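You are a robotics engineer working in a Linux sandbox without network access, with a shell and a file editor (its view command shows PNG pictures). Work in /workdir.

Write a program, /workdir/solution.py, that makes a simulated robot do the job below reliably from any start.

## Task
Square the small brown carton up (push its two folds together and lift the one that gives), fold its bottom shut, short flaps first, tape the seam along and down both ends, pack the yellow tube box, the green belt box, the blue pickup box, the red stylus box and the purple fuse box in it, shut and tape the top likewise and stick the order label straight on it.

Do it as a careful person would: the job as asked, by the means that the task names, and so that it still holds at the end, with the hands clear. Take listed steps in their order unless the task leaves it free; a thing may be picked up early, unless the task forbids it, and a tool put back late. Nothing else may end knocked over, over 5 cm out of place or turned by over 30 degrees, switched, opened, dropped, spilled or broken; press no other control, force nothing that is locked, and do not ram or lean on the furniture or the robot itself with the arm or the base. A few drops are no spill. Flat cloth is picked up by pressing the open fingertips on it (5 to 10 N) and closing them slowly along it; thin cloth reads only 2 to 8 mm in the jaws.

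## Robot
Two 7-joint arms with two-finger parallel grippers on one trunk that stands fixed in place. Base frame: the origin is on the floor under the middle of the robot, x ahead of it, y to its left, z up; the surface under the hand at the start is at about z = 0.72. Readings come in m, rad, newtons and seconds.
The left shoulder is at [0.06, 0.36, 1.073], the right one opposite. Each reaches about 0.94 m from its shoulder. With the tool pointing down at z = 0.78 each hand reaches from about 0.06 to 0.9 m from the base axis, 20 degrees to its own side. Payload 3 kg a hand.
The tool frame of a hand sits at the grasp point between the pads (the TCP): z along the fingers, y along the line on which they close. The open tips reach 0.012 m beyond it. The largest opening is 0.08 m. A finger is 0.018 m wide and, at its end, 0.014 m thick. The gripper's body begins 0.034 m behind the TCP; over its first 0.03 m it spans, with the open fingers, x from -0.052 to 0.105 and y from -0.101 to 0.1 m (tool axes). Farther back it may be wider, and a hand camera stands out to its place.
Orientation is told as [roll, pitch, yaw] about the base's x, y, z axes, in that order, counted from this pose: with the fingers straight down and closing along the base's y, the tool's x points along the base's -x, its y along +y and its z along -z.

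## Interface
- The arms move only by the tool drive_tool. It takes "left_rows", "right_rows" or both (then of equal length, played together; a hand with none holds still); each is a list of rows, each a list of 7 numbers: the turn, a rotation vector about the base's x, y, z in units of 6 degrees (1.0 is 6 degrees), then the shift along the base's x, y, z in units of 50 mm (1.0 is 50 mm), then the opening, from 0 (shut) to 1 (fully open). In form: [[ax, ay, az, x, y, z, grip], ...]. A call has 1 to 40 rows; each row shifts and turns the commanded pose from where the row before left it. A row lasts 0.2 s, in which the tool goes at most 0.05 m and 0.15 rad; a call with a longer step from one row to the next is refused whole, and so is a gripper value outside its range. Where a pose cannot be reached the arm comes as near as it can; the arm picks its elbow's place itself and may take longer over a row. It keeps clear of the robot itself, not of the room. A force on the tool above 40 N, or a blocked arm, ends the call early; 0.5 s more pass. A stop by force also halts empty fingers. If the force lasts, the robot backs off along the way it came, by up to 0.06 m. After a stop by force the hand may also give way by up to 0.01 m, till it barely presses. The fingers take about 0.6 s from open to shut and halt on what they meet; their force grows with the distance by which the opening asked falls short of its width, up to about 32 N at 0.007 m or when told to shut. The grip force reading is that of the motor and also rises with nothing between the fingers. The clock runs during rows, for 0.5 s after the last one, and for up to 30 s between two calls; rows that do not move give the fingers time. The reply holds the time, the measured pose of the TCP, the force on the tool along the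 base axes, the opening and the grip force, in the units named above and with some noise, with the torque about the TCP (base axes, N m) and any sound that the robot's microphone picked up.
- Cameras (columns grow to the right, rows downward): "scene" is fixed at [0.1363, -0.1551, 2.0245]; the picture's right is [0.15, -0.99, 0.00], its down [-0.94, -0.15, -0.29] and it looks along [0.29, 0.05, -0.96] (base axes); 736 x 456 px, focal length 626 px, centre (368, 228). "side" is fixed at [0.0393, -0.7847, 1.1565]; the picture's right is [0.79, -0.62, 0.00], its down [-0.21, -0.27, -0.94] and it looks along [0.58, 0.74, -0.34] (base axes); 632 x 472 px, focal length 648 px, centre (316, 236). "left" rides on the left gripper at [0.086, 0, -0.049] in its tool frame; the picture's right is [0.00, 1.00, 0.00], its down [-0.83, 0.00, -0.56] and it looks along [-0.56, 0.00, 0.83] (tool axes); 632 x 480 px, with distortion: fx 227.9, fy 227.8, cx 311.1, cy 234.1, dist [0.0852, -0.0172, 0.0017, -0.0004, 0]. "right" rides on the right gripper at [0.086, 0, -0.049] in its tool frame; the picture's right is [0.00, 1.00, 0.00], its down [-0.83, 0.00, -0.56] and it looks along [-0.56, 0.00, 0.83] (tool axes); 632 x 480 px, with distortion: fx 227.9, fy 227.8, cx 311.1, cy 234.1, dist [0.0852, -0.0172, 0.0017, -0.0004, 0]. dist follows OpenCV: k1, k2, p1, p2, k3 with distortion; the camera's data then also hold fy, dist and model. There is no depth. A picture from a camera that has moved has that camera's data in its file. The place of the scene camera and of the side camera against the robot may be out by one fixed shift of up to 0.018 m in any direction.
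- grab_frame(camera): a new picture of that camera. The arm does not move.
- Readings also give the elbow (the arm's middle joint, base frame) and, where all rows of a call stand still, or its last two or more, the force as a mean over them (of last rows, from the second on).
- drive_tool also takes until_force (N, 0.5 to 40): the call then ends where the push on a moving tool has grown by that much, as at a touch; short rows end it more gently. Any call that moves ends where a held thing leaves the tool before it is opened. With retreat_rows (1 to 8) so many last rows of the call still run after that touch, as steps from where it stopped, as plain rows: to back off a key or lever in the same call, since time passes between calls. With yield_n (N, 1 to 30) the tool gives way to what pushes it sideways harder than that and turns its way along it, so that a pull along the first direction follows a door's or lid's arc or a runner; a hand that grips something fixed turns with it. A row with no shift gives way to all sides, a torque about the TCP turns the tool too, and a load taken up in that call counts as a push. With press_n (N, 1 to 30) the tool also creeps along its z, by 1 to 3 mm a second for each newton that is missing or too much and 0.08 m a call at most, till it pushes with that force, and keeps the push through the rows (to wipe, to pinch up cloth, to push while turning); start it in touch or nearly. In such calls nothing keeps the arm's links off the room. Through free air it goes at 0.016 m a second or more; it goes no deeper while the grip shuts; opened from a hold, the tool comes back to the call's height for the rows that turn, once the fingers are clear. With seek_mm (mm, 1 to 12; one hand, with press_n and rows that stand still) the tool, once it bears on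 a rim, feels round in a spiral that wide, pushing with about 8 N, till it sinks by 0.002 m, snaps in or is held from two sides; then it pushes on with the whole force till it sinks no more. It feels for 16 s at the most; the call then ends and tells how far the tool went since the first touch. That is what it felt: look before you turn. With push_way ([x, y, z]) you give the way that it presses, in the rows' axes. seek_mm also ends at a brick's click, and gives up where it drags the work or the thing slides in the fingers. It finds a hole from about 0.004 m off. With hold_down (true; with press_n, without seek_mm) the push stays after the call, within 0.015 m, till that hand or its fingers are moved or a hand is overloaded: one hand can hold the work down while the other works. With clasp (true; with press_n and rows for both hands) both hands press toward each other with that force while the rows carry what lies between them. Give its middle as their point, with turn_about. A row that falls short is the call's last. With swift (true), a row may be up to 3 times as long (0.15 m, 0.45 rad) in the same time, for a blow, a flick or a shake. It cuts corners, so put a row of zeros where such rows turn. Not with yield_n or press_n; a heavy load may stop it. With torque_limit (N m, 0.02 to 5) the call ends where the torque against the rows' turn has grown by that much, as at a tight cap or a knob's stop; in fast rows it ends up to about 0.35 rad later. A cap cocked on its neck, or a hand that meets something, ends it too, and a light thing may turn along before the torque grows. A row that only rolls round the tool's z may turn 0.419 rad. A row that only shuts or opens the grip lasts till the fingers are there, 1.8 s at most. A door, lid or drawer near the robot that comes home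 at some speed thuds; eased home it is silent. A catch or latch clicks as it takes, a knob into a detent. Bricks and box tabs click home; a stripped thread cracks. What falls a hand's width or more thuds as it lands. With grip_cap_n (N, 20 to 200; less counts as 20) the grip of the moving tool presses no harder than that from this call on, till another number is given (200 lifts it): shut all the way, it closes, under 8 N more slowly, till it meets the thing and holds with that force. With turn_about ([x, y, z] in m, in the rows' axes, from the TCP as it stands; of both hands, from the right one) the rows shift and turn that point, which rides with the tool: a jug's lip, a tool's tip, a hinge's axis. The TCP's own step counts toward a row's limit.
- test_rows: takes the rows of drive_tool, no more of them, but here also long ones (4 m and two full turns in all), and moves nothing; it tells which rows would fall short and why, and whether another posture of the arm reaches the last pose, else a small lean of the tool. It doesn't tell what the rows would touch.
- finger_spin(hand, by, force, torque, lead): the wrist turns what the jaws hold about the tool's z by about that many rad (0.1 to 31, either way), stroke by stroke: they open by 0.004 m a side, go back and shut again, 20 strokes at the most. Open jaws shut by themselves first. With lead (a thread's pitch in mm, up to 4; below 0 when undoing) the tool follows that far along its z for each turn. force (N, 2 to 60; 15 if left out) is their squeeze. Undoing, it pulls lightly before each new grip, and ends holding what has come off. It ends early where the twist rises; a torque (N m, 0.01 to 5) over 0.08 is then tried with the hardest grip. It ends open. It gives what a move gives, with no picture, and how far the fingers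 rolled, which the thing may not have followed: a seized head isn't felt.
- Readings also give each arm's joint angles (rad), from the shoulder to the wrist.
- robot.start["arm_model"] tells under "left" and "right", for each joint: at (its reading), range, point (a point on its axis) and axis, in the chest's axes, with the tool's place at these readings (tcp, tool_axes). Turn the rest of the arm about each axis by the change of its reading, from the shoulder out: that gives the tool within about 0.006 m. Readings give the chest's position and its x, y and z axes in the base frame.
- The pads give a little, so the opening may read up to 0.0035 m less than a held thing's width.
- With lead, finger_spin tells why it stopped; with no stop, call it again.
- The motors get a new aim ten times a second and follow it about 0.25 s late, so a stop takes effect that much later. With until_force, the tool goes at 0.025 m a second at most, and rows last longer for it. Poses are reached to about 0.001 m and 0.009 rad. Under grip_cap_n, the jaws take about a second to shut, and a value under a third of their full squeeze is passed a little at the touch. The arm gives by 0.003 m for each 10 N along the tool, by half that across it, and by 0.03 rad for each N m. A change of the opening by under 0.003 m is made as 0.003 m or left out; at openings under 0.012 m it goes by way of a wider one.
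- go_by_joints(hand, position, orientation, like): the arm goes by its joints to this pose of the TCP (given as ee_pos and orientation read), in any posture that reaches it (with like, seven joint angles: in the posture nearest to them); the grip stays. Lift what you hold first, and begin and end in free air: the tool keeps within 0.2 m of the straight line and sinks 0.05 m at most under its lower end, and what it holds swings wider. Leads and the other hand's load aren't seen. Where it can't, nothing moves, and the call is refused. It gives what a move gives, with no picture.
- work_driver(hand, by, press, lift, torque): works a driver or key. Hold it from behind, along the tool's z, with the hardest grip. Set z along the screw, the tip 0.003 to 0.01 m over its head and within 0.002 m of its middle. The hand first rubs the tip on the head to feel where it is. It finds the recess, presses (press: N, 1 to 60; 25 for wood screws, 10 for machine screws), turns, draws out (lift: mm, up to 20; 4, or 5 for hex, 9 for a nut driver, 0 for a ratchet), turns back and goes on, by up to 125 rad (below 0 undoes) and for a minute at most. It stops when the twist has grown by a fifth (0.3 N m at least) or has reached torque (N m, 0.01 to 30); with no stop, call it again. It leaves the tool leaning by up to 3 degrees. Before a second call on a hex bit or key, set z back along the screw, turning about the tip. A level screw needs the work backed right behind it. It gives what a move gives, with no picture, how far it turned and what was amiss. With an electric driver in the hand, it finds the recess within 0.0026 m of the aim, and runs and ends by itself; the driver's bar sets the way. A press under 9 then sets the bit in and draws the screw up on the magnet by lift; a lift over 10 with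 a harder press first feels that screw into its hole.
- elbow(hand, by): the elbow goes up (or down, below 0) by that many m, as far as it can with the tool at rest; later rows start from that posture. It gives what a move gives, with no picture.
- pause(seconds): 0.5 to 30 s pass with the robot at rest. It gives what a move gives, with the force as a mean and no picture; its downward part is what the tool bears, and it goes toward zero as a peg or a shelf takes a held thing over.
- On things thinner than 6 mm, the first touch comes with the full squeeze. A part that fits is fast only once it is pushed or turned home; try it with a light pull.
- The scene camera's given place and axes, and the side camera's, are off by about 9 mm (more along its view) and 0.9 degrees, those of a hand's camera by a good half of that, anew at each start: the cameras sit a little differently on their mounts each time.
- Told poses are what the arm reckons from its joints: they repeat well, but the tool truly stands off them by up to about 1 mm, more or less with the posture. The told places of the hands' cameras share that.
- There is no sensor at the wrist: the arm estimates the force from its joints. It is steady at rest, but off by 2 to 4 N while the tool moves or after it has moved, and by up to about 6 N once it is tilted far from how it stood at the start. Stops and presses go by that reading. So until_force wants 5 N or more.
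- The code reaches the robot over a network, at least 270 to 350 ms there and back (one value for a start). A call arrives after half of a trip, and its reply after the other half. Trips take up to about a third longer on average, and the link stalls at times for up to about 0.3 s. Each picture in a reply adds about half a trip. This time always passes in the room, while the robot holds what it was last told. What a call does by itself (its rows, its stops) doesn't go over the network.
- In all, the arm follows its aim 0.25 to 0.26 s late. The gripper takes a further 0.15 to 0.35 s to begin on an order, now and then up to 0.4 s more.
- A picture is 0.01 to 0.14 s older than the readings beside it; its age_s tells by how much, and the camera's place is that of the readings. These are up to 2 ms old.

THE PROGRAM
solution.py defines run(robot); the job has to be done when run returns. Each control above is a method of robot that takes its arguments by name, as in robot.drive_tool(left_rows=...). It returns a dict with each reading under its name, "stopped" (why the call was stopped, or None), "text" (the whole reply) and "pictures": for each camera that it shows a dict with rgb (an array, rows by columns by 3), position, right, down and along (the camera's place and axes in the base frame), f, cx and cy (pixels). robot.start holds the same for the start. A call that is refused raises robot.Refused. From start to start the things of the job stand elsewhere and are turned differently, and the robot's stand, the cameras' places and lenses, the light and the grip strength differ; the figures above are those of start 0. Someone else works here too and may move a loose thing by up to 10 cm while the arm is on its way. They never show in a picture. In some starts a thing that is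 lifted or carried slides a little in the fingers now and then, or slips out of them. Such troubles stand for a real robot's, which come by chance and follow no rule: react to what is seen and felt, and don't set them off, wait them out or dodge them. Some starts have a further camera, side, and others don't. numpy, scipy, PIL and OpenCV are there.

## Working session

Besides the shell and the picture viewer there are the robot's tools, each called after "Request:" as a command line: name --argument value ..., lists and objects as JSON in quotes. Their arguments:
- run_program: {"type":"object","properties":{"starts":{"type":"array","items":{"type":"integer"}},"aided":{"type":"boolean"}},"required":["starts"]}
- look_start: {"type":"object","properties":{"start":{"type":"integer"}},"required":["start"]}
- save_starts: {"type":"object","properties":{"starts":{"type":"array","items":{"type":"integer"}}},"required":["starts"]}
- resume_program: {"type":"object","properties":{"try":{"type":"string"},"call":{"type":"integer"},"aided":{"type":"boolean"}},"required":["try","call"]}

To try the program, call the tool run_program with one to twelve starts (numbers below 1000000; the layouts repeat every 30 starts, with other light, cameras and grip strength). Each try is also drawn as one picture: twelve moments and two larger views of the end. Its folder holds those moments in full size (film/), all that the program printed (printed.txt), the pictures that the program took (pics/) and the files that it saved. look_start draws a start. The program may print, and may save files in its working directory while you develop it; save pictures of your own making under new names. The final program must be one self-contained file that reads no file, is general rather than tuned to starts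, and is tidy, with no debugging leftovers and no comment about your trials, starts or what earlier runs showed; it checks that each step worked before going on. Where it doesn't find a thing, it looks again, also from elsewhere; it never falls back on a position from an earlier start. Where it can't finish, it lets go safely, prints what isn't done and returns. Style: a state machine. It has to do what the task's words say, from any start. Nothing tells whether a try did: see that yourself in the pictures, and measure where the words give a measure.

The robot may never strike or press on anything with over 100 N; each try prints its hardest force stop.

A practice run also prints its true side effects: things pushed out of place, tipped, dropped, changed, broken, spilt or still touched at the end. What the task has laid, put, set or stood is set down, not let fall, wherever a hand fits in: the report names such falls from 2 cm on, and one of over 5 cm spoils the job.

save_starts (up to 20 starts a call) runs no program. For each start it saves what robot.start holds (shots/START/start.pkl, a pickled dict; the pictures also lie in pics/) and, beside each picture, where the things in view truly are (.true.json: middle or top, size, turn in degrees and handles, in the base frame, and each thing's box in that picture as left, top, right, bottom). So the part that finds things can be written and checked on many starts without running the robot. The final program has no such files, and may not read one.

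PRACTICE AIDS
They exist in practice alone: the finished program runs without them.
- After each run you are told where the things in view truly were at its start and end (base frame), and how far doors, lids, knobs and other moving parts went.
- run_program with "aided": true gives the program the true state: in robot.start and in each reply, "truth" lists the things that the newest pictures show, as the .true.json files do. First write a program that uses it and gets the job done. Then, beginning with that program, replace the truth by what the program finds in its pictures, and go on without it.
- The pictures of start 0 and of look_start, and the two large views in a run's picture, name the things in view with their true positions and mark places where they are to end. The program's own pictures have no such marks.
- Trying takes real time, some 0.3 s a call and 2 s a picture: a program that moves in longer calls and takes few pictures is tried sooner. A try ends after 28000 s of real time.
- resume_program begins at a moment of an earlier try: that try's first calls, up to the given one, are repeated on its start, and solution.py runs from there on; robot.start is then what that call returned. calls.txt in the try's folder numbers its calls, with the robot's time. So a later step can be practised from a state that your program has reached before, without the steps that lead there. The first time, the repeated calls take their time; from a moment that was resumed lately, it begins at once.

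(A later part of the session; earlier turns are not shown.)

```bash
cd /workdir; cat src/60_job.py
```

```text
# ----------------------------------------------------------------------------------------- job

STEPS = ("square the carton up", "fold its bottom shut", "tape its bottom", "pack the boxes",
         "fold its top shut", "tape its top", "stick the label on")
TRIES = {"assess": 60, "pack": 12, "clear": 10, "fold_short": 7, "fold_long": 6, "tape": 5}
OTHER_TRIES = 4


class Job:
    """The state machine: each state is a method that returns the name of the next one."""

    def __init__(self, robot):
        self.arms, self.eyes = Arms(robot), Eyes(robot)
        self.board = self.carton = None
        self.boxes = {}         # where the boxes outside the carton were last seen
        self.packed = []
        self.done = set()
        self.gun_home = None    # set while the right hand holds the gun

    def run(self, state):
        visits = Counter()
        while state != "finished":
            visits[state] += 1
            if visits[state] > TRIES.get(state, OTHER_TRIES):
                print(f"Giving up: '{state}' did not succeed.")
                break
            try:
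                state = getattr(self, state)()
            except Trouble as trouble:
                print(f"In '{state}': {trouble}")
                self.withdraw()
                state = "assess" if self.carton else "survey"
        missing = [step for step in STEPS if step not in self.done]
        if missing:
            self.withdraw()
            print("Not done: " + "; ".join(missing) + ".")
        else:
            print("The carton is packed, taped and labelled.")

    # Looking

    def survey(self):
        """Find the board, calibrate the hand cameras on it, and find the carton and the boxes."""
        arms, eyes = self.arms, self.eyes
        arms.travel(Pose(vec(0.44, 0.14, 1.06), downward(-X), OPEN),
                    Pose(vec(0.44, -0.32, 1.06), downward(-X), OPEN))
        views = eyes.look(*HANDS)
        board = eyes.find_board(views)
        if board is None:
            raise Trouble("the board is not in sight")
        middle = Carton("lying", *board.point(-0.02, 0.04, 0)[:2], 0, 88)
        arms.travel(lookout(middle, 1), lookout(middle, -1))
        views += eyes.look(*HANDS)
        arms.travel(Pose(board.point(-0.06, 0.25, 0.24), downward(-X), OPEN),
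                    Pose(board.point(-0.09, -0.19, 0.25), downward(-X), OPEN))
        views += eyes.look(*HANDS)
        self.board, self.carton = eyes.calibrate(views, board)
        if self.carton is None:
            raise Trouble("the carton is not in sight")
        for name in ITEMS:
            self.boxes[name] = eyes.find_box(views, name, self.board)
        return self.next_step()

    def assess(self):
        """Look at the carton from both sides and choose what to do with it."""
        self.arms.travel(lookout(self.carton, 1), lookout(self.carton, -1))
        self.see_carton(*HANDS)
        return self.next_step()

    def see_carton(self, *cameras):
        views = self.eyes.look(*cameras)
        carton = self.eyes.find_carton(views, self.carton, self.board)
        if carton is None:
            raise Trouble("the carton is not in sight")
        self.carton = carton
        return views

    def next_step(self):
        carton = self.carton
        short, long = carton.flaps[:2], carton.flaps[2:]
        if carton.posture == "lying":
            if any(box and self.in_the_way(box) for box in self.boxes.values()):
                return "clear"
            if abs(carton.skew) > 14:
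                return "square"
            self.done.add(STEPS[0])
            return "stand"
        if carton.posture == "on end":
            return "set_upright"
        upright = carton.posture == "upright"
        if min(long) > 80:
            if STEPS[5 if upright else 2] not in self.done:
                return "inspect_tape"
            return "label" if upright else "tip_over"
        if upright and len(self.packed) < len(ITEMS):
            return "spread" if max(long) > -60 else "pack"
        return "fold_short" if min(short) < 50 else "fold_long"

    def withdraw(self):
        """Let go safely and take both hands up."""
        arms = self.arms
        for attempt in (self.return_gun, lambda: self.raise_hand("left"),
                        lambda: self.raise_hand("right")):
            try:
                attempt()
            except Trouble as trouble:
                print(f"While withdrawing: {trouble}")
        arms.settle(*HANDS)

    def raise_hand(self, hand):
        pose = self.arms.aim[hand]
        free = pose.but(opening=min(OPEN, self.arms.width(hand) + 0.01), wait=0.2)
        clear = free.back(0.05).but(speed=SLOW, wait=0)
        above = clear.at_height(max(1.05, clear.p[2])).but(speed=FAST)
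        self.arms.move(**{hand: [free, clear, above, above.but(R=downward(-X))]}, grip_cap_n=200)

    # Erecting

    def workplace(self, posture):
        """The carton at the place on the board where both arms get at it best."""
        x, y = self.board.p[:2]
        low = posture == "upright"      # a low carton has to be farther from the leaflet
        ahead = np.interp(x, [0.46, 0.51, 0.61], [-0.042, -0.05, -0.055] if low
                          else [-0.02, -0.042, -0.055])
        left = np.clip(np.interp(x, [0.51, 0.66], [0.04, -0.04]) - y, 0.02, 0.08)
        x, y, _ = self.board.point(ahead, left, 0)
        yaw = np.interp(x + 0.15 * y, [0.44, 0.555, 0.605], [114 if low else 121, 95, 86])
        return Carton(posture, x, y, yaw)

    def square(self):
        left, right = squaring_paths(self.carton)
        self.arms.move(left[:3], right[:3])
        self.arms.move(left[3:], right[3:])
        shift = self.carton.left * WIDTH * (0.245 - sincos(self.carton.skew)[0] / 2)
        self.carton = replace(self.carton, x=self.carton.x + shift[0], y=self.carton.y + shift[1],
                              skew=5.0)
        return "assess"

    def pinch(self, path):
        """Follow a path with the left hand and shut it on a flap."""
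        self.arms.move(path + [path[-1].but(opening=SHUT, wait=0.4)])
        if not 0.0015 < self.arms.width("left") < 0.006:
            raise Trouble("the flap is not between the fingers")

    def stand(self):
        """Take the lying carton by its upper bottom flap and stand it on its head."""
        carton, goal = self.carton, self.workplace("inverted")
        goal.yaw += 4       # folding the short flaps turns it back
        start, R = carton.middle, carton.R
        s, c = sincos(carton.skew)
        grasp = Pose(start + R @ vec(WIDTH / 2 * c + CARD / 2, -WIDTH / 2 * s, HEIGHT / 2 + 0.048),
                     frame(-R[:, 2], R[:, 1]), 0.048)
        over = Pose(grasp.p + vec(-0.07, 0, 0.1), rot(R[:, 1], 45) @ grasp.R, 0.048)
        self.arms.move([Pose(over.p + vec(0.05, 0.1, 0.06), downward(-X), 0.048)],
                       [lookout(goal, -1, 0.3)])
        self.arms.unwind("left", over + Z * 0.03, ELBOW_AHEAD)
        self.pinch([grasp.back(0.05), grasp.but(speed=0.08)])

        def held(pitch, share, z, **how):
            Q = rot(Z, (goal.yaw - carton.yaw) * share) @ rot(R[:, 1], pitch)
            place = start + (goal.middle - start) * min(1, pitch / 90)
            return carried(grasp, start, vec(place[0], place[1], z), Q, **how)

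        low = goal.middle[2]
        down = held(90, 1, low, speed=GENTLE)
        self.arms.move([held(0, 0, start[2] + 0.04, speed=SLOW), held(20, 0.05, 0.88),
                        held(45, 0.15, 0.89), held(70, 0.3, 0.88), held(90, 0.45, 0.868),
                        held(90, 1, 0.865), held(90, 1, low + 0.012, speed=SLOW), down,
                        down.but(opening=0.032, wait=0.2), (down + Z * 0.07).but(speed=0.15)])
        self.carton = replace(goal, skew=carton.skew)
        return "assess"

    def tip_over(self):
        """Tilt the taped carton away, pinch the flap that rises, and lay the carton on its end."""
        arms, carton, tilt = self.arms, self.carton, 27
        left, near = carton.left, carton.near
        foot = vec(carton.x, carton.y, BOARD_TOP)
        edge, Q = foot - near * 0.099, rot(left, tilt)

        def pressing(angle, press, **how):
            point = edge + rot(left, angle) @ (near * 0.028 - left * 0.01 + Z * (0.157 - press))
            return tip(point, downward(-near), 0.048, x=-FINGER_EDGE, **how)

        grasp = Pose(edge + Q @ near * 0.196 + left * LONG_HINGE - near * 0.028 - Z * 0.011,
                     frame(-near, Z), 0.032)
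        over = Pose(grasp.p + near * 0.06 + Z * 0.15, rot(left, 45) @ grasp.R, 0.032)
        arms.move([Pose(over.p + Z * 0.07 + left * 0.05, downward(azimuth(carton.yaw - 45))), over,
                   grasp.back(0.08) + Z * 0.03, grasp.back(0.08)],
                  [None, pressing(0, -0.12) - left * 0.1, pressing(0, -0.06)])
        arms.move(right=[pressing(0, -0.012, speed=0.08, wait=0.2)])
        arms.settle("right")
        arms.move(right=[pressing(0, 0.004, speed=GENTLE, wait=0.2)])
        arms.move(right=[pressing(angle, 0.004, speed=0.06) for angle in (3, 6, 10, 15, 20, 24, tilt)])
        self.pinch([grasp.back(0.04).but(speed=0.15), grasp.but(speed=0.06)])
        goal = self.workplace("on end")
        start = edge + Q @ (foot + Z * 0.0785 - edge)
        end = goal.middle

        def held(angle, place, **how):
            share = (angle - tilt) / (90 - tilt)
            R = rot(Z, wrap(goal.yaw - carton.yaw) * share) @ rot(left, angle - tilt)
            return carried(grasp, start, place, R, **how)

        down = held(90, end, speed=GENTLE)
        arms.move([None, None, held(tilt, start + Z * 0.02), held(60, end + Z * 0.055),
                   held(90, end + Z * 0.03), held(90, end + Z * 0.012), down,
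                   down.but(opening=0.032, wait=0.2), down.back(0.06).but(speed=0.15)],
                  [pressing(tilt, 0) + Z * 0.05 - left * 0.02, lookout(carton, -1, 0.3)])
        x, y, _ = end - goal.near * 0.0335
        self.carton = replace(goal, x=x, y=y, skew=-carton.skew)
        return "set_upright"

    def set_upright(self):
        """Pinch a top flap of the carton that lies on its end and stand it on its bottom."""
        carton, goal = self.carton, self.workplace("upright")
        left, near = carton.left, carton.near
        start, end = carton.middle + near * 0.0335, goal.middle + Z * 0.0335
        grasp = Pose(start + near * 0.063 + left * LONG_HINGE + Z * 0.019,
                     rot(left, 10) @ frame(-near, Z), 0.048)

        def held(angle, place, **how):
            R = rot(Z, wrap(goal.yaw - carton.yaw) * angle / 90) @ rot(left, angle)
            return carried(grasp, start, place, R, **how)

        self.pinch([carried(grasp.back(0.065), start, start + Z * 0.06, rot(left, 20),
                            opening=0.048), grasp.back(0.055), grasp.but(speed=0.08)])
        down = held(90, end, speed=GENTLE)
        self.arms.move([held(0, start + Z * 0.04), held(45, (start + end) / 2 + Z * 0.063),
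                        held(90, end + Z * 0.055), held(90, end + Z * 0.012), down,
                        down.but(opening=0.024, wait=0.2), down.back(0.1).but(speed=0.15)])
        self.carton = replace(goal, skew=carton.skew)
        return "assess"

    # Flaps

    def fold_short(self):
        carton = self.carton
        peak, hold = (106, 3.0) if carton.posture == "upright" else (120, 1.0)
        side = 1 if carton.y > -0.1 or carton.x < 0.54 else -1
        worker, other = HANDS[::side]
        self.arms.move(**{other: [lookout(carton, -side, 0.28)]})
        for end, angle in ((-1, carton.flaps[1]), (1, carton.flaps[0])):
            if angle < 50:
                self.arms.move(**{worker: short_flap_path(carton, side, end, peak, hold)})
        self.carton = replace(carton, flaps=(62, 62) + carton.flaps[2:])
        return "assess"

    def fold_long(self):
        """Fold the long flaps over the short ones, one hand always holding down what is shut."""
        arms, carton = self.arms, self.carton
        left, upright = carton.left, carton.posture == "upright"
        if upright:
            rising = sweeping_path(carton, -1, 58, lambda angle: np.interp(
                angle, [-70, -20, 30], [0.05, 0, -0.048]))
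            shutting = [long_flap_push(carton, -1, angle, -0.048, 0.052) for angle in (72, 86)]
            shutting.append(long_flap_push(carton, -1, 90, -0.048, 0.052, -0.004, GENTLE))
            pinning = sweeping_path(carton, 1, 60, lambda angle: -0.03)
            pinning += [long_flap_push(carton, 1, 30, -0.03, gap=0.02, speed=FAST),
                        Pose(carton.point(0.17, 0.05, 0.13), downward(azimuth(carton.yaw + 45), 5)),
                        seam_pin(carton, -25, 0.06) + left * 0.02, seam_pin(carton, -25, 0.04),
                        seam_pin(carton, -25, 0.004, speed=SLOW)]
            pinning += [seam_pin(carton, angle, speed=SLOW) for angle in (0, 20, 40, 60, 75, 87)]
            pinning.append(seam_pin(carton, 90, -0.005, speed=GENTLE))
        else:
            rising = dragging_path(carton, -1, 60)
            shutting = [long_flap_drag(carton, -1, angle) for angle in (75, 88)]
            pinning = dragging_path(carton, 1, 90) + [long_flap_drag(carton, 1, 90, 0.004, GENTLE)]
        hold = tip(carton.point(0.029, 0, 0.001 - SHORT_DROP), downward(left, 12), OPEN,
                   x=FINGER_EDGE, speed=0.08)
        arms.move([(hold + Z * 0.1).but(speed=FAST), (hold + Z * 0.04).but(speed=0.15), hold], rising)
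        arms.move([(hold + Z * 0.04 + left * 0.005).but(speed=FAST),
                   (hold + Z * 0.1 + left * 0.05).but(speed=FAST)], [None, None] + shutting)
        arms.move(pinning)
        lifted = (shutting[-1] + Z * 0.03 - left * 0.01).but(speed=SLOW)
        arms.move(right=[lifted, (lifted + Z * 0.09 - left * 0.12).but(speed=FAST),
                         lookout(carton, -1, 0.2)])
        arms.settle("right")
        self.carton = replace(carton, flaps=(90, 90, 90, 90))
        self.see_carton("right")
        if min(self.carton.flaps[2:]) < 80:
            raise Trouble("the long flaps are not shut")
        self.done.add(STEPS[4 if upright else 1])
        return "tape"

    def spread(self):
        carton = self.carton
        self.arms.move(spreading_path(carton, 1), spreading_path(carton, -1))
        self.carton = replace(carton, flaps=carton.flaps[:2] + (-85, -85))
        return "assess"

    # Tape

    def take_gun(self):
        arms = self.arms
        arms.travel(right=Pose(self.board.point(-0.03, -0.3, 0.22), downward(-X), OPEN))
        gun = self.eyes.find_gun(self.eyes.look("right"), self.board)
        if gun is None:
            raise Trouble("the tape gun is not in sight")
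        grasp = Pose(gun.p, gun.R @ downward(-X), 0.044)
        arms.move(right=[grasp + Z * 0.1, grasp + Z * 0.02, grasp.but(speed=0.04),
                         grasp.but(opening=SHUT, wait=0.4)])
        if abs(arms.width("right") - 0.022) > 0.004:
            raise Trouble("the gun's handle is not between the fingers")
        self.gun_home = grasp.but(opening=None)

    def return_gun(self):
        if self.gun_home is None:
            return
        home, self.gun_home = self.gun_home, None
        steep, *lowering = [pose + Z * 0.001 for pose in gun_lifting(home)[::-1]]
        down = (home + Z * 0.001).but(speed=GENTLE, wait=0.2)
        self.arms.move(right=[steep.at_height(1.0).but(speed=FAST), steep + Z * 0.012,
                              steep.but(speed=GENTLE)] + lowering
                       + [down, down.but(opening=0.044), home + Z * 0.2])
        self.arms.unwind("right", Pose(home.p + vec(-0.04, 0.04, 0.28), downward(-X)))

    def tape(self):
        """Run the gun up the far end, along the seam and down the near end, and cut the tape."""
        arms, carton = self.arms, self.carton
        self.take_gun()

        def at(*place, **how):
            return gun_pose(carton, *place, **how)

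        beside = at(0, 0.05, 90, speed=FAST) - carton.left * 0.22
        beside = beside.at_height(max(1.0, beside.p[2]))
        lifting = gun_lifting(self.gun_home)
        arms.move(right=lifting + [lifting[-1].at_height(1.0), beside])
        arms.move(right=[at(-0.13, 0.04, 100, speed=FAST)])
        arms.move(right=[at(-0.13, -0.02, 100, speed=0.12), at(-0.125, -0.066, 100, speed=0.12)])
        arms.move(right=[at(-0.103, -0.066, 100, speed=GENTLE, wait=0.6), at(-0.1045, -0.045, 100),
                         at(-0.106, -0.004, 100), at(-0.105, 0.004, 100), at(-0.1, 0.008, 95),
                         at(-0.09, 0.008, 85), at(-0.05, 0.008, 85)])
        if "rip" not in arms.heard:
            raise Trouble("the tape did not catch")
        pin = arms.aim["left"].but(opening=OPEN)
        side = tip(carton.point(0.052, 0, 0.002), downward(carton.left, 45), OPEN, x=FINGER_EDGE)
        arms.move([pin + Z * 0.05, pin + Z * 0.07 + carton.left * 0.14,
                   side + carton.left * 0.04 + Z * 0.05, None, (side + Z * 0.01).but(speed=SLOW),
                   (side - Z * 0.0045).but(speed=GENTLE)],
                  [None, None, None, at(0.04, 0.008, 80, speed=SLOW)])
        arms.move(right=[at(0.095, 0.0098, 75, speed=SLOW), at(0.11, 0.0098, 70, speed=SLOW),
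                         at(0.125, 0, 55, speed=SLOW), at(0.125, -0.02, 30, speed=SLOW),
                         at(0.125, -0.03, 30, speed=SLOW, wait=0.2)])
        arms.move(right=[at(0.1105, -0.03, 30, speed=GENTLE),
                         at(0.1105, -0.066, 30, speed=GENTLE, wait=0.4), at(0.115, -0.068, 45),
                         at(0.118, -0.072, 53, wait=0.6), at(0.16, -0.05, 55, speed=0.15),
                         at(0.16, 0.1, 80, speed=0.15)])
        arms.move([side + Z * 0.06 + carton.left * 0.03], [None, beside])
        arms.travel(lookout(carton, 1, 0.2))
        self.return_gun()
        return "inspect_tape"

    def inspect_tape(self):
        """Look at the seam and at both ends."""
        carton = self.carton
        poses = []
        for side in (1, -1):
            way = unit(carton.left * 0.6 - carton.near) * side
            poses.append(Pose(carton.point(0, 0, 0.14) + way * 0.15, downward(way), OPEN))
        self.arms.travel(*poses)
        views = self.see_carton(*HANDS)
        if min(self.carton.flaps[2:]) < 80 or not self.eyes.taped(views, self.carton):
            raise Trouble("the tape does not hold")
        self.done.add(STEPS[5 if carton.posture == "upright" else 2])
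        self.arms.travel(lookout(carton, 1), lookout(carton, -1))
        return self.next_step()

    # Boxes

    def obstacles(self, but, carton=None):
        others = [box for name, box in self.boxes.items() if box and name != but]
        return furniture(self.board) + (carton or self.carton).panels() + others

    def in_the_way(self, box):
        """Whether a box lies where the carton or the hands around it have to go."""
        edge = max(0.235, self.workplace("upright").y - self.board.p[1] + 0.15)
        return ((box.corners() - self.board.p) @ self.board.R[:, 1]).min() < edge

    def search_box(self, name):
        """Look over the board, from one place after another, till a box is found."""
        for x, y in ((-0.06, 0.28), (0.05, 0.4), (-0.16, 0.4), (0.0, 0.1), (-0.12, -0.05)):
            self.arms.travel(Pose(self.board.point(x, y, 0.3), downward(-X), OPEN))
            box = self.eyes.find_box(self.eyes.look("left"), name, self.board)
            if box:
                self.boxes[name] = box
                return box
        raise Trouble(f"the {name} is not in sight")

    def hover(self, name, grips):
        """Go above a box with the best of some grips that the arm can take, and look at it again.

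        Returns that grip, or None if there is none.
        """
        for _ in range(3):
            box = self.boxes[name] or self.search_box(name)
            for grip in ranked(grips(box), box, self.obstacles(name))[:12]:
                pose = grip.pose(box)
                above = pose.back(0.09)
                path = [above.at_height(max(above.p[2], 0.95)), above]
                if self.arms.reaches("left", path + [pose]):
                    break
            else:
                return None
            self.arms.move(path)
            self.arms.settle("left")
            seen = self.eyes.find_box(self.eyes.look("left"), name, self.board, box)
            self.boxes[name] = seen
            if seen and np.abs(seen.corners() - box.corners()).max() < 0.012:
                return grip
            self.arms.move(path[:1])
        raise Trouble(f"the {name} is not where it was seen")

    def pick(self, name, grip):
        """Take the box under the left hand and lift it."""
        arms, box = self.arms, self.boxes[name]
        pose = grip.pose(box)
        arms.move([pose.back(grip.depth + 0.014)])
        self.boxes[name] = None
        if arms.move([pose.but(speed=GENTLE)], until_force=8):
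            raise Trouble(f"the fingers met something at the {name}")
        arms.move([pose.but(opening=SHUT, wait=0.4)], grip_cap_n=20)
        if abs(arms.width("left") - grip.width(box)) > 0.006:
            raise Trouble(f"the {name} is not between the fingers")
        arms.move([Pose(pose.p + Z * 0.03, pose.R, speed=SLOW), Pose(pose.p, pose.R).at_height(0.93)])

    def put(self, pose):
        """Set the box in the left hand down, and rise from it."""
        arms = self.arms
        arms.move([(pose + Z * 0.02).but(speed=0.15)])
        arms.move([pose.but(speed=GENTLE)], until_force=7)
        free = arms.aim["left"].but(opening=arms.width("left") + 0.01)
        arms.move([free.but(wait=0.2), free.back(0.03).but(speed=SLOW),
                   free.back(0.03).at_height(0.96)], grip_cap_n=200)

    def parking(self, name, box, grip):
        """Free places beside the work for a held box, as it would lie there, the best first."""
        later = replace(self.workplace("upright"), flaps=(0, 0, -80, -80))
        obstacles = self.obstacles(name) + later.panels()
        level = replace(grip, roll=0.0, depth=grip.depth - grip.width(box) / 2
                        * abs(sincos(grip.roll)[0]))
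        places = []
        for x, y, yaw in itertools.product((-0.1, -0.04, 0.02, 0.08), (0.31, 0.46), (0, -90, 180)):
            z = box.size[2] / 2 + (0 if y < BOARD_SIZE[1] / 2 else TABLE_TOP - BOARD_TOP)
            spot = Block(self.board.point(x, y, z), rot(Z, yaw - 90 * grip.quarter_turns + 180),
                         box.size)
            gap = min(block.distance(spot.p) for block in obstacles[2:]) - max(box.size) / 2
            if gap < 0.025 or self.in_the_way(spot):
                continue
            cost = effort(level.pose(spot), obstacles)
            if cost is not None and ranked(packing_grips(spot, ITEMS[name])
                                           or moving_grips(spot)[:1], spot, obstacles):
                places.append((cost + np.linalg.norm(spot.p - box.p), spot))
        return [(spot, level.pose(spot)) for _, spot in sorted(places, key=lambda pair: pair[0])]

    def shift_box(self, name):
        """Move a box to a place where it is out of the way and easy to take."""
        grip = self.hover(name, moving_grips)
        if grip is None:
            raise Trouble(f"there is no way to take the {name}")
        places = self.parking(name, self.boxes[name], grip)
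        if not places:
            raise Trouble(f"there is no free place for the {name}")
        self.pick(name, grip)
        spot, pose = places[0]
        pose = (pose + Z * 0.001).but(opening=None)
        self.arms.move([pose.at_height(0.93)])
        self.put(pose)
        self.boxes[name] = spot

    def clear(self):
        """Move the boxes out of the space that the work needs."""
        self.arms.move(right=[lookout(self.carton, -1, 0.3).but(R=downward(-X))])
        for name, box in self.boxes.items():
            if box and self.in_the_way(box):
                self.shift_box(name)
        return "assess"

    def pack(self):
        """Put the next box in its place in the carton."""
        arms = self.arms
        name = next(name for name in ITEMS if name not in self.packed)
        item = ITEMS[name]
        if np.linalg.norm(arms.aim["right"].p - lookout(self.carton, -1, 0.25).p) > 0.03:
            arms.move(right=[lookout(self.carton, -1, 0.25)])
        grip = self.hover(name, lambda box: packing_grips(box, item))
        if grip is None:
            self.shift_box(name)
            return "pack"

        def place(carton):
            reach = packing_reach(item)
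            z = BOARD_TOP + 2 * CARD + item.base + item.size[2] + 0.001 - grip.depth + FINGER_TIP
            pose = Pose(carton.point(item.left, reach), downward(carton.near * -np.sign(reach)))
            return pose.at_height(max(z, carton.rim - 0.031))

        self.pick(name, grip)
        arms.move([place(self.carton).at_height(0.94)])
        arms.settle("left")
        self.see_carton("right", "left")
        self.put(place(self.carton))
        arms.settle("left")
        if not self.eyes.shows_inside(self.eyes.look("left"), self.carton, name):
            raise Trouble(f"the {name} is not in the carton")
        self.packed.append(name)
        if len(self.packed) < len(ITEMS):
            return "pack"
        self.done.add(STEPS[3])
        return "assess"

    # Label

    def label(self):
        """Lay the label beside the seam with the right hand and press it on with the left."""
        arms, carton = self.arms, self.carton
        left, near = carton.left, carton.near
        arms.travel(right=Pose(self.board.point(-0.02, -0.208, 0.24), downward(-Y), OPEN))
        label = self.eyes.find_label(self.eyes.look("right"), self.board)
        if label is None:
            raise Trouble("the label is not in sight")
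        R = label.R @ rot(Y, 50) @ frame(X, -Y)
        grasp = tip(label.point(-0.033, 0, 0.001), R, 0.032)
        shut = grasp.but(opening=SHUT, speed=0.02)
        arms.move(right=[grasp.back(0.06) + Z * 0.05, grasp.back(0.03).but(speed=SLOW),
                         grasp.but(speed=0.05, wait=0.2)])
        arms.move(right=[shut.but(wait=0.4), shut + vec(0.002, 0, 0.004),
                         (shut + vec(0.005, 0, 0.01)).but(wait=0.4)])
        middle, (s, c) = carton.point(0.036, 0, 0.002), sincos(50)
        R = frame(-near * c - Z * s, -left)

        def laying(angle, up=0.0, **how):
            sine, cosine = sincos(angle)
            return tip(middle - near * 0.045 + 0.06 * (near * cosine + Z * sine)
                       + 0.019 * (near * c + Z * s) + Z * up, R, **how)

        way = unit(left - near)
        pin = tip(middle - near * 0.028, downward(way, 35), SHUT, x=FINGER_EDGE)
        arms.move([None, None, pin + way * 0.12 + Z * 0.12, pin + way * 0.07 + Z * 0.07],
                  [(shut + vec(0.01, 0, 0.035)).but(speed=0.06),
                   (shut + vec(-0.05, 0, 0.12)).but(speed=0.15), laying(55, 0.05), laying(55, 0.008)])
        laid = laying(2, speed=0.06, wait=0.2)
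        arms.move([None] * 5 + [(pin + way * 0.005 + Z * 0.012).but(speed=SLOW),
                                (pin - Z * 0.004).but(speed=GENTLE, wait=0.2)],
                  [laying(angle, speed=0.06) for angle in (55, 40, 25, 12)] + [laid])
        free = laid.but(opening=0.01, speed=0.02, wait=0.4)
        arms.move(right=[free] + [free + near * d + Z * 0.002 for d in (0.006, 0.012, 0.025)]
                  + [(free + near * 0.04 + Z * 0.02).but(speed=0.06, wait=0),
                     (free + near * 0.04 + Z * 0.15 - left * 0.2).but(speed=FAST, wait=0)])
        path = [pin + Z * 0.025]
        for along in (0.0, 0.03):
            press = tip(middle + near * along, downward(left), SHUT)
            path += [press + Z * 0.02, (press + Z * 0.008).but(speed=SLOW),
                     (press - Z * 0.003).but(speed=0.012, wait=0.4),
                     (press + Z * 0.02).but(speed=SLOW)]
        arms.move(path + [path[-1] + Z * 0.08])
        return "inspect_label"

    def inspect_label(self):
        self.arms.travel(lookout(self.carton, 1), lookout(self.carton, -1))
        views = self.see_carton(*HANDS)
        if not self.eyes.labelled(views, self.carton):
            raise Trouble("the label is not straight on the carton")
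        self.done.add(STEPS[6])
        return "finished"


def run(robot):
    Job(robot).run("survey")
```

```bash
cd /workdir; cat build.sh dev/h_log.py dev/h_truth.py dev/h_opt.py dev/resume.py dev/cam.py tools/s.sh tools/f.py; ls runs | tail -20
```

```text
#!/bin/bash
# build.sh [dev hook files...] -> solution.py ; prog.py is always the plain program
cd /workdir; cat src/[0-6]*.py > dev/prog.py; cat dev/prog.py "$@" > solution.py; python3 -m py_compile solution.py


# ---- dev: logging, state saving, resuming
import pickle as _pk, base64 as _b64, time as _time
_LOG=open('log.txt','w'); _SAVED=[]; _GRABS=[]; _TRUTH={}
def log(*a): print(*a,file=_LOG,flush=True)
def _flat(o):
    if isinstance(o,(Block,Carton,Pose)): return (type(o).__name__,{k:_flat(v) for k,v in vars(o).items()})
    if isinstance(o,dict): return {k:_flat(v) for k,v in o.items()}
    return o
def _unflat(o):
    if isinstance(o,tuple) and len(o)==2 and o[0] in ('Block','Carton','Pose'): return globals()[o[0]](**{k:_unflat(v) for k,v in o[1].items()})
    if isinstance(o,dict): return {k:_unflat(v) for k,v in o.items()}
    return o
def _angles(T):
    o=[]
    for t in T:
        n=t['name']
        if n=='small brown carton': o.insert(0,f"C{t['centre']}y{t['yaw']:.0f}t{t['tilt']}")
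        elif 'now' in t and 'carton' in n: o.append(''.join(w[0] for w in n.split()[3:])+f"{t['now']:.0f}")
    return ' '.join(sorted(o)).replace(', ',',')
class Spy:
    def __init__(s,robot): s._r=robot; s.start=robot.start; s.Refused=robot.Refused; s.t=robot.start.get('t',0); s.n=0; s.job=None; s.state=''; s.see(robot.start)
    def see(s,r):
        for t in r.get('truth',[]): _TRUTH[t['name']]=dict(t,seen=s.n)
    def __getattr__(s,name):
        f=getattr(s._r,name)
        def call(**k):
            s.n+=1
            try: r=f(**k)
            except s.Refused as e: log('  #%d'%s.n,name,'REFUSED',e); raise
            s.t=r.get('t',s.t); s.see(r)
            if name=='grab_frame':
                j=s.job; _GRABS.append(dict(n=s.n,cam=k['camera'],state=s.state,t=s.t,truth=dict(_TRUTH),carton=_flat(j.carton),aim=_flat(j.arms.aim),packed=list(j.packed),done=set(j.done)))
                _pk.dump(_GRABS,open('grabs.pkl','wb'))
            elif name=='test_rows':
                if 'fall short' in r['text']: log('  #%d'%s.n,'test:',r['text'][:150].replace('\n',' '))
            else:
                extra=[l[:170] for l in r['text'].split('\n') if l.startswith('heard') or 'reach' in l]
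                hs=[h for h in HANDS if h+'_rows' in k or k.get('hand')==h]
                log('  #%d t%.0f'%(s.n,s.t),name[:5],*[f"{h[0]}{r[h+'_ee_pos']}F{np.round(r[h+'_wrist_force']).astype(int).tolist()}w{r[h+'_gripper_width']}".replace(', ',',') for h in hs],r['stopped'] or '',*extra,_angles(r.get('truth',[])))
            return r
        return call
_KEEP=('board','carton','boxes','packed','done','gun_home')
def _traced(name):
    f=getattr(Job,name)
    def g(self):
        spy=self.arms.robot; spy.state=name
        _SAVED.append(dict(n=spy.n,t=spy.t,state=name,aim=_flat(self.arms.aim),eyes=_flat({k:v for k,v in vars(self.eyes).items() if k!='robot'}),truth=dict(_TRUTH),**{k:_pk.loads(_pk.dumps(_flat(getattr(self,k)))) for k in _KEEP}))
        _pk.dump(_SAVED,open('states.pkl','wb'))
        c=self.carton
        log('[%d] %s t=%.0f'%(len(_SAVED)-1,name,spy.t),c and '%s %.3f %.3f y%.1f s%.0f %s'%(c.posture,c.x,c.y,c.yaw,c.skew,np.round(c.flaps).astype(int)))
        if name==STOP_AT[0] and (STOP_AT[1] is None or c.posture==STOP_AT[1]): raise SystemExit
        try: return f(self)
        except Trouble as e:
            log('  TROUBLE',e); _TROUBLES.append(e)
            if len(_TROUBLES)>MAX_TROUBLES:
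                for cam in ('scene','left','right'): spy.grab_frame(camera=cam)
                print('stop at',name,e); raise SystemExit
            raise
    setattr(Job,name,g)
for _n in 'survey assess clear square stand fold_short fold_long tape inspect_tape tip_over set_upright spread pack label inspect_label shift'.split():
    if hasattr(Job,_n): _traced(_n)
_move0=Arms.move
def _move(self,left=None,right=None,**o):
    r=_move0(self,left,right,**o); j=self.robot.job; out=[]
    for h,p in zip(HANDS,(left,right)):
        if p:
            m,a=self.pose(h),self.aim[h]; out.append(h[0]+'e'+str(np.round((m.p-a.p)*1000,1).tolist())+str(np.round(np.degrees(rotvec(m.R@a.R.T)),1).tolist()))
    if j.gun_home is not None and right:
        m=self.pose('right'); c=j.carton; d=m.p+m.R@ROLLER-c.point(); g=_TRUTH.get('red tape gun')
        out.append('roller l%.1f n%.1f u%.1f'%(d@c.left*1000,d@c.near*1000,d[2]*1000))
        if g['seen']==self.robot.n: out.append('gun'+str(np.round((vec(*g['centre'])-m.p)@m.R*1000).astype(int).tolist()))
    log('  #%d ~'%self.robot.n,' '.join(out).replace(', ',','))
    return r
def _stepwise(self,left=None,right=None,**o):
    if self.robot.state not in STEPWISE or o: return _move(self,left,right,**o)
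    for a,b in itertools.zip_longest(left or [],right or []):
        if a or b: _move(self,a and [a],b and [b])
Arms.move=_stepwise; STEPWISE=()
STOP_AT=(None,None); MAX_TROUBLES=0; _TROUBLES=[]; RESUME=None
def run(robot):
    spy=Spy(robot); j=spy.job=Job(spy); first='survey'
    if RESUME:
        S=_pk.loads(_b64.b64decode(RESUME)); first=S['state']; spy.n=S['n']; j.arms.aim=_unflat(S['aim']); vars(j.eyes).update(_unflat(S['eyes']))
        for k,v in S['truth'].items(): _TRUTH.setdefault(k,v)
        for k in _KEEP: setattr(j,k,_unflat(S[k]))
        if 'true_carton' in globals() and j.carton and j.carton.posture!='on end': j.carton=true_carton(_TRUTH,j.carton)
    try: j.run(first)
    except SystemExit: pass
    log('END t=%.0f'%spy.t)


# ---- dev: truth-driven eyes
def true_carton(T,e):
    C=T['small brown carton']; f=vec(*C['centre']); W=[t for n,t in T.items() if n.endswith(' wall')]; w=max(W,key=lambda t:t['seen'])
    th=180-w['now'] if w['name'].endswith('back wall') else w['now']
    posture='lying' if f[2]<0.745 else 'upright' if f[2]<0.79 else 'inverted' if abs(f[2]-0.8415)<0.004 else 'on end'
    if posture=='lying':
        yaw=wrap(C['yaw']+90,180); m=f-azimuth(yaw+90)*0.0675*sincos(th)[1]
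        return Carton(posture,m[0],m[1],yaw,90-th)
    y0=e.yaw if e and e.posture!='lying' else 100; yaw=y0+wrap(C['yaw']+90-y0,180); sk=(90-th)*(1 if posture=='inverted' else -1); L=azimuth(yaw); N=np.cross(Z,L)
    c=f+0.069*L-N*0.069*math.tan(math.radians(sk)); fl=list(e.flaps if e else (0,0,0,0)); end='top' if posture=='upright' else 'bottom'
    for n,t in T.items():
        if n.endswith(end+' flap') and t['seen']>=C['seen']-2:
            d=vec(*t['pivot'])-c; a,b=d@N,d@L; fl[(0 if a>0 else 1) if abs(a)>abs(b) else (2 if b>0 else 3)]=t['now']
    if min(fl[2:])>75: fl[:2]=90,90
    return Carton(posture,c[0],c[1],yaw,sk,tuple(fl))
def true_board(T):
    if 'packing job board' in T: t=T['packing job board']; return Block(vec(*t['centre'][:2],0.73),rot(Z,t['yaw']+90))
    return Block(vec(*T['label feeder']['centre'][:2],0.73)-[0.101,-0.208,0],np.eye(3))
def true_box(T,name,board):
    t=T[name]; R=rot(Z,t['yaw']); p=vec(*t['centre'])
    if 3<t['tilt']<60:
        d=p-board.p; out=X*np.sign(d[0]) if abs(d[0])-0.165>abs(d[1])-0.39 else Y*np.sign(d[1]); R=rot(np.cross(Z,out),t['tilt'])@R
    return Block(p,R,vec(*t['size']))
class TrueEyes:
    def __init__(s,robot): s.robot=robot
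    def look(s,*cams):
        if len(cams)==2: s.robot.grab_frame(camera='scene')
        return [s.robot.grab_frame(camera=c)['pictures'][c] for c in cams]
    def find_board(s,v): return true_board(_TRUTH)
    def calibrate(s,v,b): return true_board(_TRUTH),true_carton(_TRUTH,None)
    def find_carton(s,v,e,b): return true_carton(_TRUTH,e)
    def find_box(s,v,name,board,expected=None):
        if name not in _TRUTH or _TRUTH[name]['seen']<s.robot.n-10: return None
        b=true_box(_TRUTH,name,board)
        if expected:
            alts=[Block(b.p,b.R@rot(Z,90*k),b.size[[k%2,1-k%2,2]]) for k in range(4)]
            b=min((a for a in alts if np.abs(a.size-expected.size).max()<0.002),key=lambda a:np.abs(a.R-expected.R).sum(),default=b)
        return b
    def find_gun(s,v,b):
        t=_TRUTH['red tape gun']; R=rot(Z,t['yaw']-180); return Block(vec(*t['centre'])+R@vec(0.037,0.016,0.015),R)
    def find_label(s,v,b):
        t=_TRUTH['order label']; return Block(vec(*t['centre']),rot(Z,t['yaw']+90))
    def taped(s,*a): log('  tape',{k:v for n,t in _TRUTH.items() if 'tape' in n for k,v in t.items() if k in('name','centre')}); return True
    def labelled(s,v,c): log('  label',_TRUTH['order label']); return True
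    def shows_inside(s,v,c,name):
        t=_TRUTH[name]; d=vec(*t['centre'])-c.point(); log('  packed',name,'near %.3f left %.3f z %.3f yaw %.0f tilt %.0f'%(d@c.near,d@c.left,t['centre'][2],wrap(t['yaw']-c.yaw-90,180),t['tilt'])); return abs(d@c.near)<0.1 and abs(d@c.left)<0.07
Eyes=TrueEyes

STOP_AT=('stand',None); STEPWISE=('square',)
def _clear(self):
    arms=self.arms; r=arms.robot; r.state='tape'; log('[0] tape x')
    t=_TRUTH['red tape gun']; R=rot(Z,t['yaw']-180)
    arms.travel(right=Pose(self.board.point(-0.03, -0.3, 0.22), downward(-X), OPEN))
    g=Pose(vec(*t['centre'])+R@vec(0.042,0.016,0.005),R@downward(-X),0.044)
    arms.move(right=[g+Z*0.1,(g+Z*0.03).but(wait=0.4)]); r.grab_frame(camera='right')
    for dz in (0.012,0.007,0.003,0): arms.move(right=[(g+Z*dz).but(speed=0.02,wait=0.4)])
    arms.move(right=[g.but(opening=SHUT,wait=0.6)]); g=self.gun_home=g.but(opening=None); r.grab_frame(camera='right'); log('  # grip',arms.reading['right_grasp_force'])
    def tilt(): r.grab_frame(camera='scene'); t=_TRUTH['red tape gun']; log('  # tilt',t['tilt'],t['foot_top_z'],t['seen'],r.n,arms.reading['right_ft_torque'])
    arms.move(right=[g.at_height(1.0)]); tilt()
    h=Pose(self.board.point(0,-0.05,0.33),rot(Z,30)@g.R)
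    arms.move(right=[h.but(wait=3)]); tilt(); r.grab_frame(camera='right')
    c=self.workplace('inverted'); arms.move(right=[gun_pose(c,0,0.02,90,speed=FAST,wait=0.4)]); tilt(); r.grab_frame(camera='right')
    self.return_gun(); tilt(); self.boxes={}
    return 'assess'
Job.clear=_clear
Job.in_the_way=lambda s,b: True
"""resume.py RUNDIR INDEX [state] -> dev/h_resume.py and the call number"""
import sys,pickle,base64,glob,re
d=glob.glob('/workdir/runs/'+sys.argv[1]+'*')[0]; S=pickle.load(open(d+'/states.pkl','rb'))[int(sys.argv[2])]
if len(sys.argv)>3: S['state']=sys.argv[3]
open('/workdir/dev/h_resume.py','w').write("\nRESUME=%r\n"%base64.b64encode(pickle.dumps(S)))
L=open(d+'/calls.txt').read().strip().split('\n')
last=int(re.findall(r'\d+',L[-1])[0]); total=max(int(x) for x in re.findall(r'#(\d+)',open(d+'/log.txt').read()))
print(d,S['state'],'n',S['n'],'t',S['t']); print(*[l[:100] for l in L if re.search(r'\b%s'%re.escape('%.1f'%S['t'])[:-1],l)],sep='\n')
import json,pickle,glob,cv2,numpy as np
def load(f):
    if f.endswith('.pkl'): return pickle.load(open(f,'rb'))
    P=json.load(open(f[:-4]+'.json')); P['rgb']=cv2.imread(f)[...,::-1].copy(); return P
def pk(run,n): return load(glob.glob(f'/workdir/runs/{run}*/p{n:03d}_*.pkl')[0])
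def KD(P): return np.array([[P['f'],0,P['cx']],[0,P.get('fy',P['f']),P['cy']],[0,0,1.]]),np.array(P.get('dist',[0]*5),float)
def Rc(P): return np.array([P['right'],P['down'],P['along']],float)
def proj(P,X):
    K,D=KD(P); c=(np.asarray(X,float).reshape(-1,3)-P['position'])@Rc(P).T
    x,y=c[:,0]/c[:,2],c[:,1]/c[:,2]; r=x*x+y*y; k=1+D[0]*r+D[1]*r*r+D[4]*r**3
    u=x*k+2*D[2]*x*y+D[3]*(r+2*x*x); v=y*k+D[2]*(r+2*y*y)+2*D[3]*x*y
    o=np.c_[u*K[0,0]+K[0,2],v*K[1,1]+K[1,2]]; o[(c[:,2]<0.005)|(r>4)]=-1e4; return o
def ray(P,uv):
    K,D=KD(P); n=cv2.undistortPoints(np.asarray(uv,float).reshape(-1,1,2),K,D).reshape(-1,2)
    return np.c_[n,np.ones(len(n))]@Rc(P)
def onz(P,uv,z):
    d=ray(P,uv); p=np.array(P['position']); return p+d*((z-p[2])/d[:,2])[:,None]
def ortho(P,x0,x1,y0,y1,z,res=0.0005,grid=0.01):
    xs=np.arange(x1,x0,-res); ys=np.arange(y1,y0,-res); G=np.stack(np.broadcast_arrays(xs[:,None],ys[None,:],z),-1)
    uv=proj(P,G.reshape(-1,3)).reshape(len(xs),len(ys),2).astype(np.float32)
    im=cv2.remap(P['rgb'][...,::-1].copy(),uv[...,0],uv[...,1],cv2.INTER_CUBIC)
    if grid:
        o=im.copy()
        for x in np.arange(np.ceil(x0/grid)*grid,x1,grid):
            r=int(round((x1-x)/res)); cv2.line(o,(0,r),(len(ys),r),(255,255,0),1); cv2.putText(im,'%.2f'%x,(0,r),0,0.35,(255,255,255),1); cv2.putText(o,'%.2f'%x,(0,r),0,0.35,(255,255,255),1)
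        for k,y in enumerate(np.arange(np.ceil(y0/grid)*grid,y1,grid)):
            c=int(round((y1-y)/res)); cv2.line(o,(c,0),(c,len(xs)),(255,255,0),1)
            for q in (im,o): cv2.putText(q,'%.2f'%y,(c-14,10+10*(k%2)),0,0.35,(255,255,255),1)
        im=cv2.addWeighted(im,0.75,o,0.25,0)
    return im
def hcat(ims,out='/workdir/v/a.png'):
    h=max(i.shape[0] for i in ims); cv2.imwrite(out,np.hstack([np.pad(i,((0,h-i.shape[0]),(0,4),(0,0))) for i in ims]))
#!/bin/bash
for d in /workdir/runs/$1*; do echo "== ${d##*/}"; grep -v '^  #' $d/log.txt | grep -v '\] assess' | cut -c1-${2:-130}; done
"""f.py RUN state [nth]: compact force log of a state"""
import sys,glob,re
for d in sorted(glob.glob('/workdir/runs/'+sys.argv[1]+'*')):
    L=re.sub(r'\n  #\d+ ~',' |',open(d+'/log.txt').read()).split('\n['); S=[s for s in L if re.match(r'\[?\d+\] '+sys.argv[2]+' ',s)]
    if not S: continue
    s=S[int(sys.argv[3]) if len(sys.argv)>3 else -1]; print(d.split('/')[-1],s.split('\n')[0]); keep=sys.argv[4].split(',') if len(sys.argv)>4 else None
    for l in s.split('\n')[1:]:
        if not l.startswith('  #'): print(l[:150]); continue
        l=re.sub(r'\[[-\d.]+,[-\d.]+,[-\d.]+\]F','',l); l=re.sub(r'w0\.(\d\d\d)\d?',r'w\1',l).replace(' drive','').replace('the readings are from after the stop); the commanded pose is now the measured one','')
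        if keep: l=' '.join(w for w in l.split() if not re.fullmatch(r'[bflr](w|[bt]f)-?\d+',w) or any(w.startswith(k) for k in keep))
        print(l[:250])
049_start3
050_start0
051_start0
051_start3
051_start9
052_start1
052_start3
053_start3
053_start6
054_start3
055_start3
056_start6
057_start1
057_start12
057_start18
057_start26
057_start3
057_start6
058_start1
058_start12
```

```bash
cd /workdir; for d in runs/057* runs/058*; do echo $d $(grep END $d/log.txt) $(stat -c %y $d/log.txt $d/states.pkl $d/printed.txt | cut -c12-19); ls -la --time-style=full-iso $d/pics | sed -n '4p;$p' | awk '{print $7,$9}'; done; nproc; free -g; tools/s.sh 057_start26
```

```text
runs/057_start1 END t=168 20:57:45 20:56:50 20:57:45
00:00:00.000000000 000_left.json
00:00:00.000000000 081_right.png
runs/057_start12 END t=180 20:56:16 20:53:08 20:56:16
00:00:00.000000000 000_left.json
00:00:00.000000000 091_right.png
runs/057_start18 END t=47 20:43:59 20:42:51 20:43:59
00:00:00.000000000 000_left.json
00:00:00.000000000 035_right.png
runs/057_start26 END t=560 21:32:25 21:29:01 21:32:25
00:00:00.000000000 000_left.json
00:00:00.000000000 253_right.png
runs/057_start3 END t=505 21:27:13 21:24:23 21:27:13
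00:00:00.000000000 000_left.json
00:00:00.000000000 239_right.png
runs/057_start6 END t=224 21:01:37 21:01:18 21:01:37
00:00:00.000000000 000_left.json
00:00:00.000000000 103_right.png
runs/058_start1 END t=105 22:01:47 22:01:47 21:54:07
00:00:00.000000000 000_left.json
00:00:00.000000000 079_right.png
runs/058_start12 END t=155 22:06:27 22:06:27 21:57:42
00:00:00.000000000 000_left.json
00:00:00.000000000 107_right.png
2
               total        used        free      shared  buff/cache   available
Mem:               3           0           3           0           0           3
Swap:              0           0           0
== 057_start26
[0] survey t=0 None
[1] square t=14 lying 0.535 0.051 y0.0 s88 [0 0 0 0]
[3] stand t=48 lying 0.536 0.023 y0.0 s3 [0 0 0 0]
[5] fold_short t=72 inverted 0.507 0.019 y108.0 s6 [0 0 0 0]
[7] fold_long t=89 inverted 0.507 0.023 y105.0 s3 [61 61 -2  0]
[8] tape t=109 inverted 0.506 0.025 y105.0 s3 [90 90 90 90]
[9] inspect_tape t=172 inverted 0.506 0.025 y105.0 s3 [90 90 90 90]
  tape {'name': 'red tape gun', 'centre': [0.561, -0.336, 0.759]}
[10] tip_over t=192 inverted 0.509 0.024 y107.0 s3 [90 90 90 90]
[11] set_upright t=215 on end 0.544 0.028 y104.2 s-3 [0 0 0 0]
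[13] spread t=229 upright 0.515 0.020 y104.0 s-3 [0 0 0 0]
[15] pack t=244 upright 0.515 0.020 y104.0 s-3 [  0   0 -82 -81]
  TROUBLE stopped in row 3 (left hand): the held thing left the tool; the commanded pose is now the measured one
[17] pack t=272 upright 0.515 0.020 y104.0 s-3 [  0   0 -82 -81]
  packed yellow tube box near -0.050 left 0.008 z 0.754 yaw 1 tilt 0
[18] pack t=303 upright 0.515 0.020 y104.0 s-3 [  0   0 -82 -81]
  packed green belt box near -0.050 left 0.008 z 0.782 yaw 1 tilt 0
[19] pack t=328 upright 0.515 0.020 y104.0 s-3 [  0   0 -82 -81]
  packed blue pickup box near 0.056 left 0.003 z 0.754 yaw 0 tilt 0
[20] pack t=353 upright 0.515 0.020 y104.0 s-3 [  0   0 -82 -81]
  packed red stylus box near 0.012 left -0.013 z 0.747 yaw -90 tilt 0
[21] pack t=380 upright 0.515 0.020 y104.0 s-3 [  0   0 -82 -81]
  packed purple fuse box near 0.057 left 0.005 z 0.782 yaw 0 tilt 0
[23] fold_short t=409 upright 0.515 0.020 y104.0 s-3 [  0   0 -82 -81]
[25] fold_long t=431 upright 0.515 0.020 y104.0 s-3 [ 59  59 -82 -81]
[26] tape t=458 upright 0.516 0.023 y106.0 s-3 [90 90 90 90]
[27] inspect_tape t=525 upright 0.516 0.023 y106.0 s-3 [90 90 90 90]
  tape {'name': 'red tape gun', 'centre': [0.557, -0.338, 0.759]}
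[28] label t=532 upright 0.516 0.023 y106.0 s-3 [90 90 90 90]
  TROUBLE stopped in row 20 (left hand): the force on the tool passed its limit at 40 N (the readings are from after the stop); th
END t=560
```

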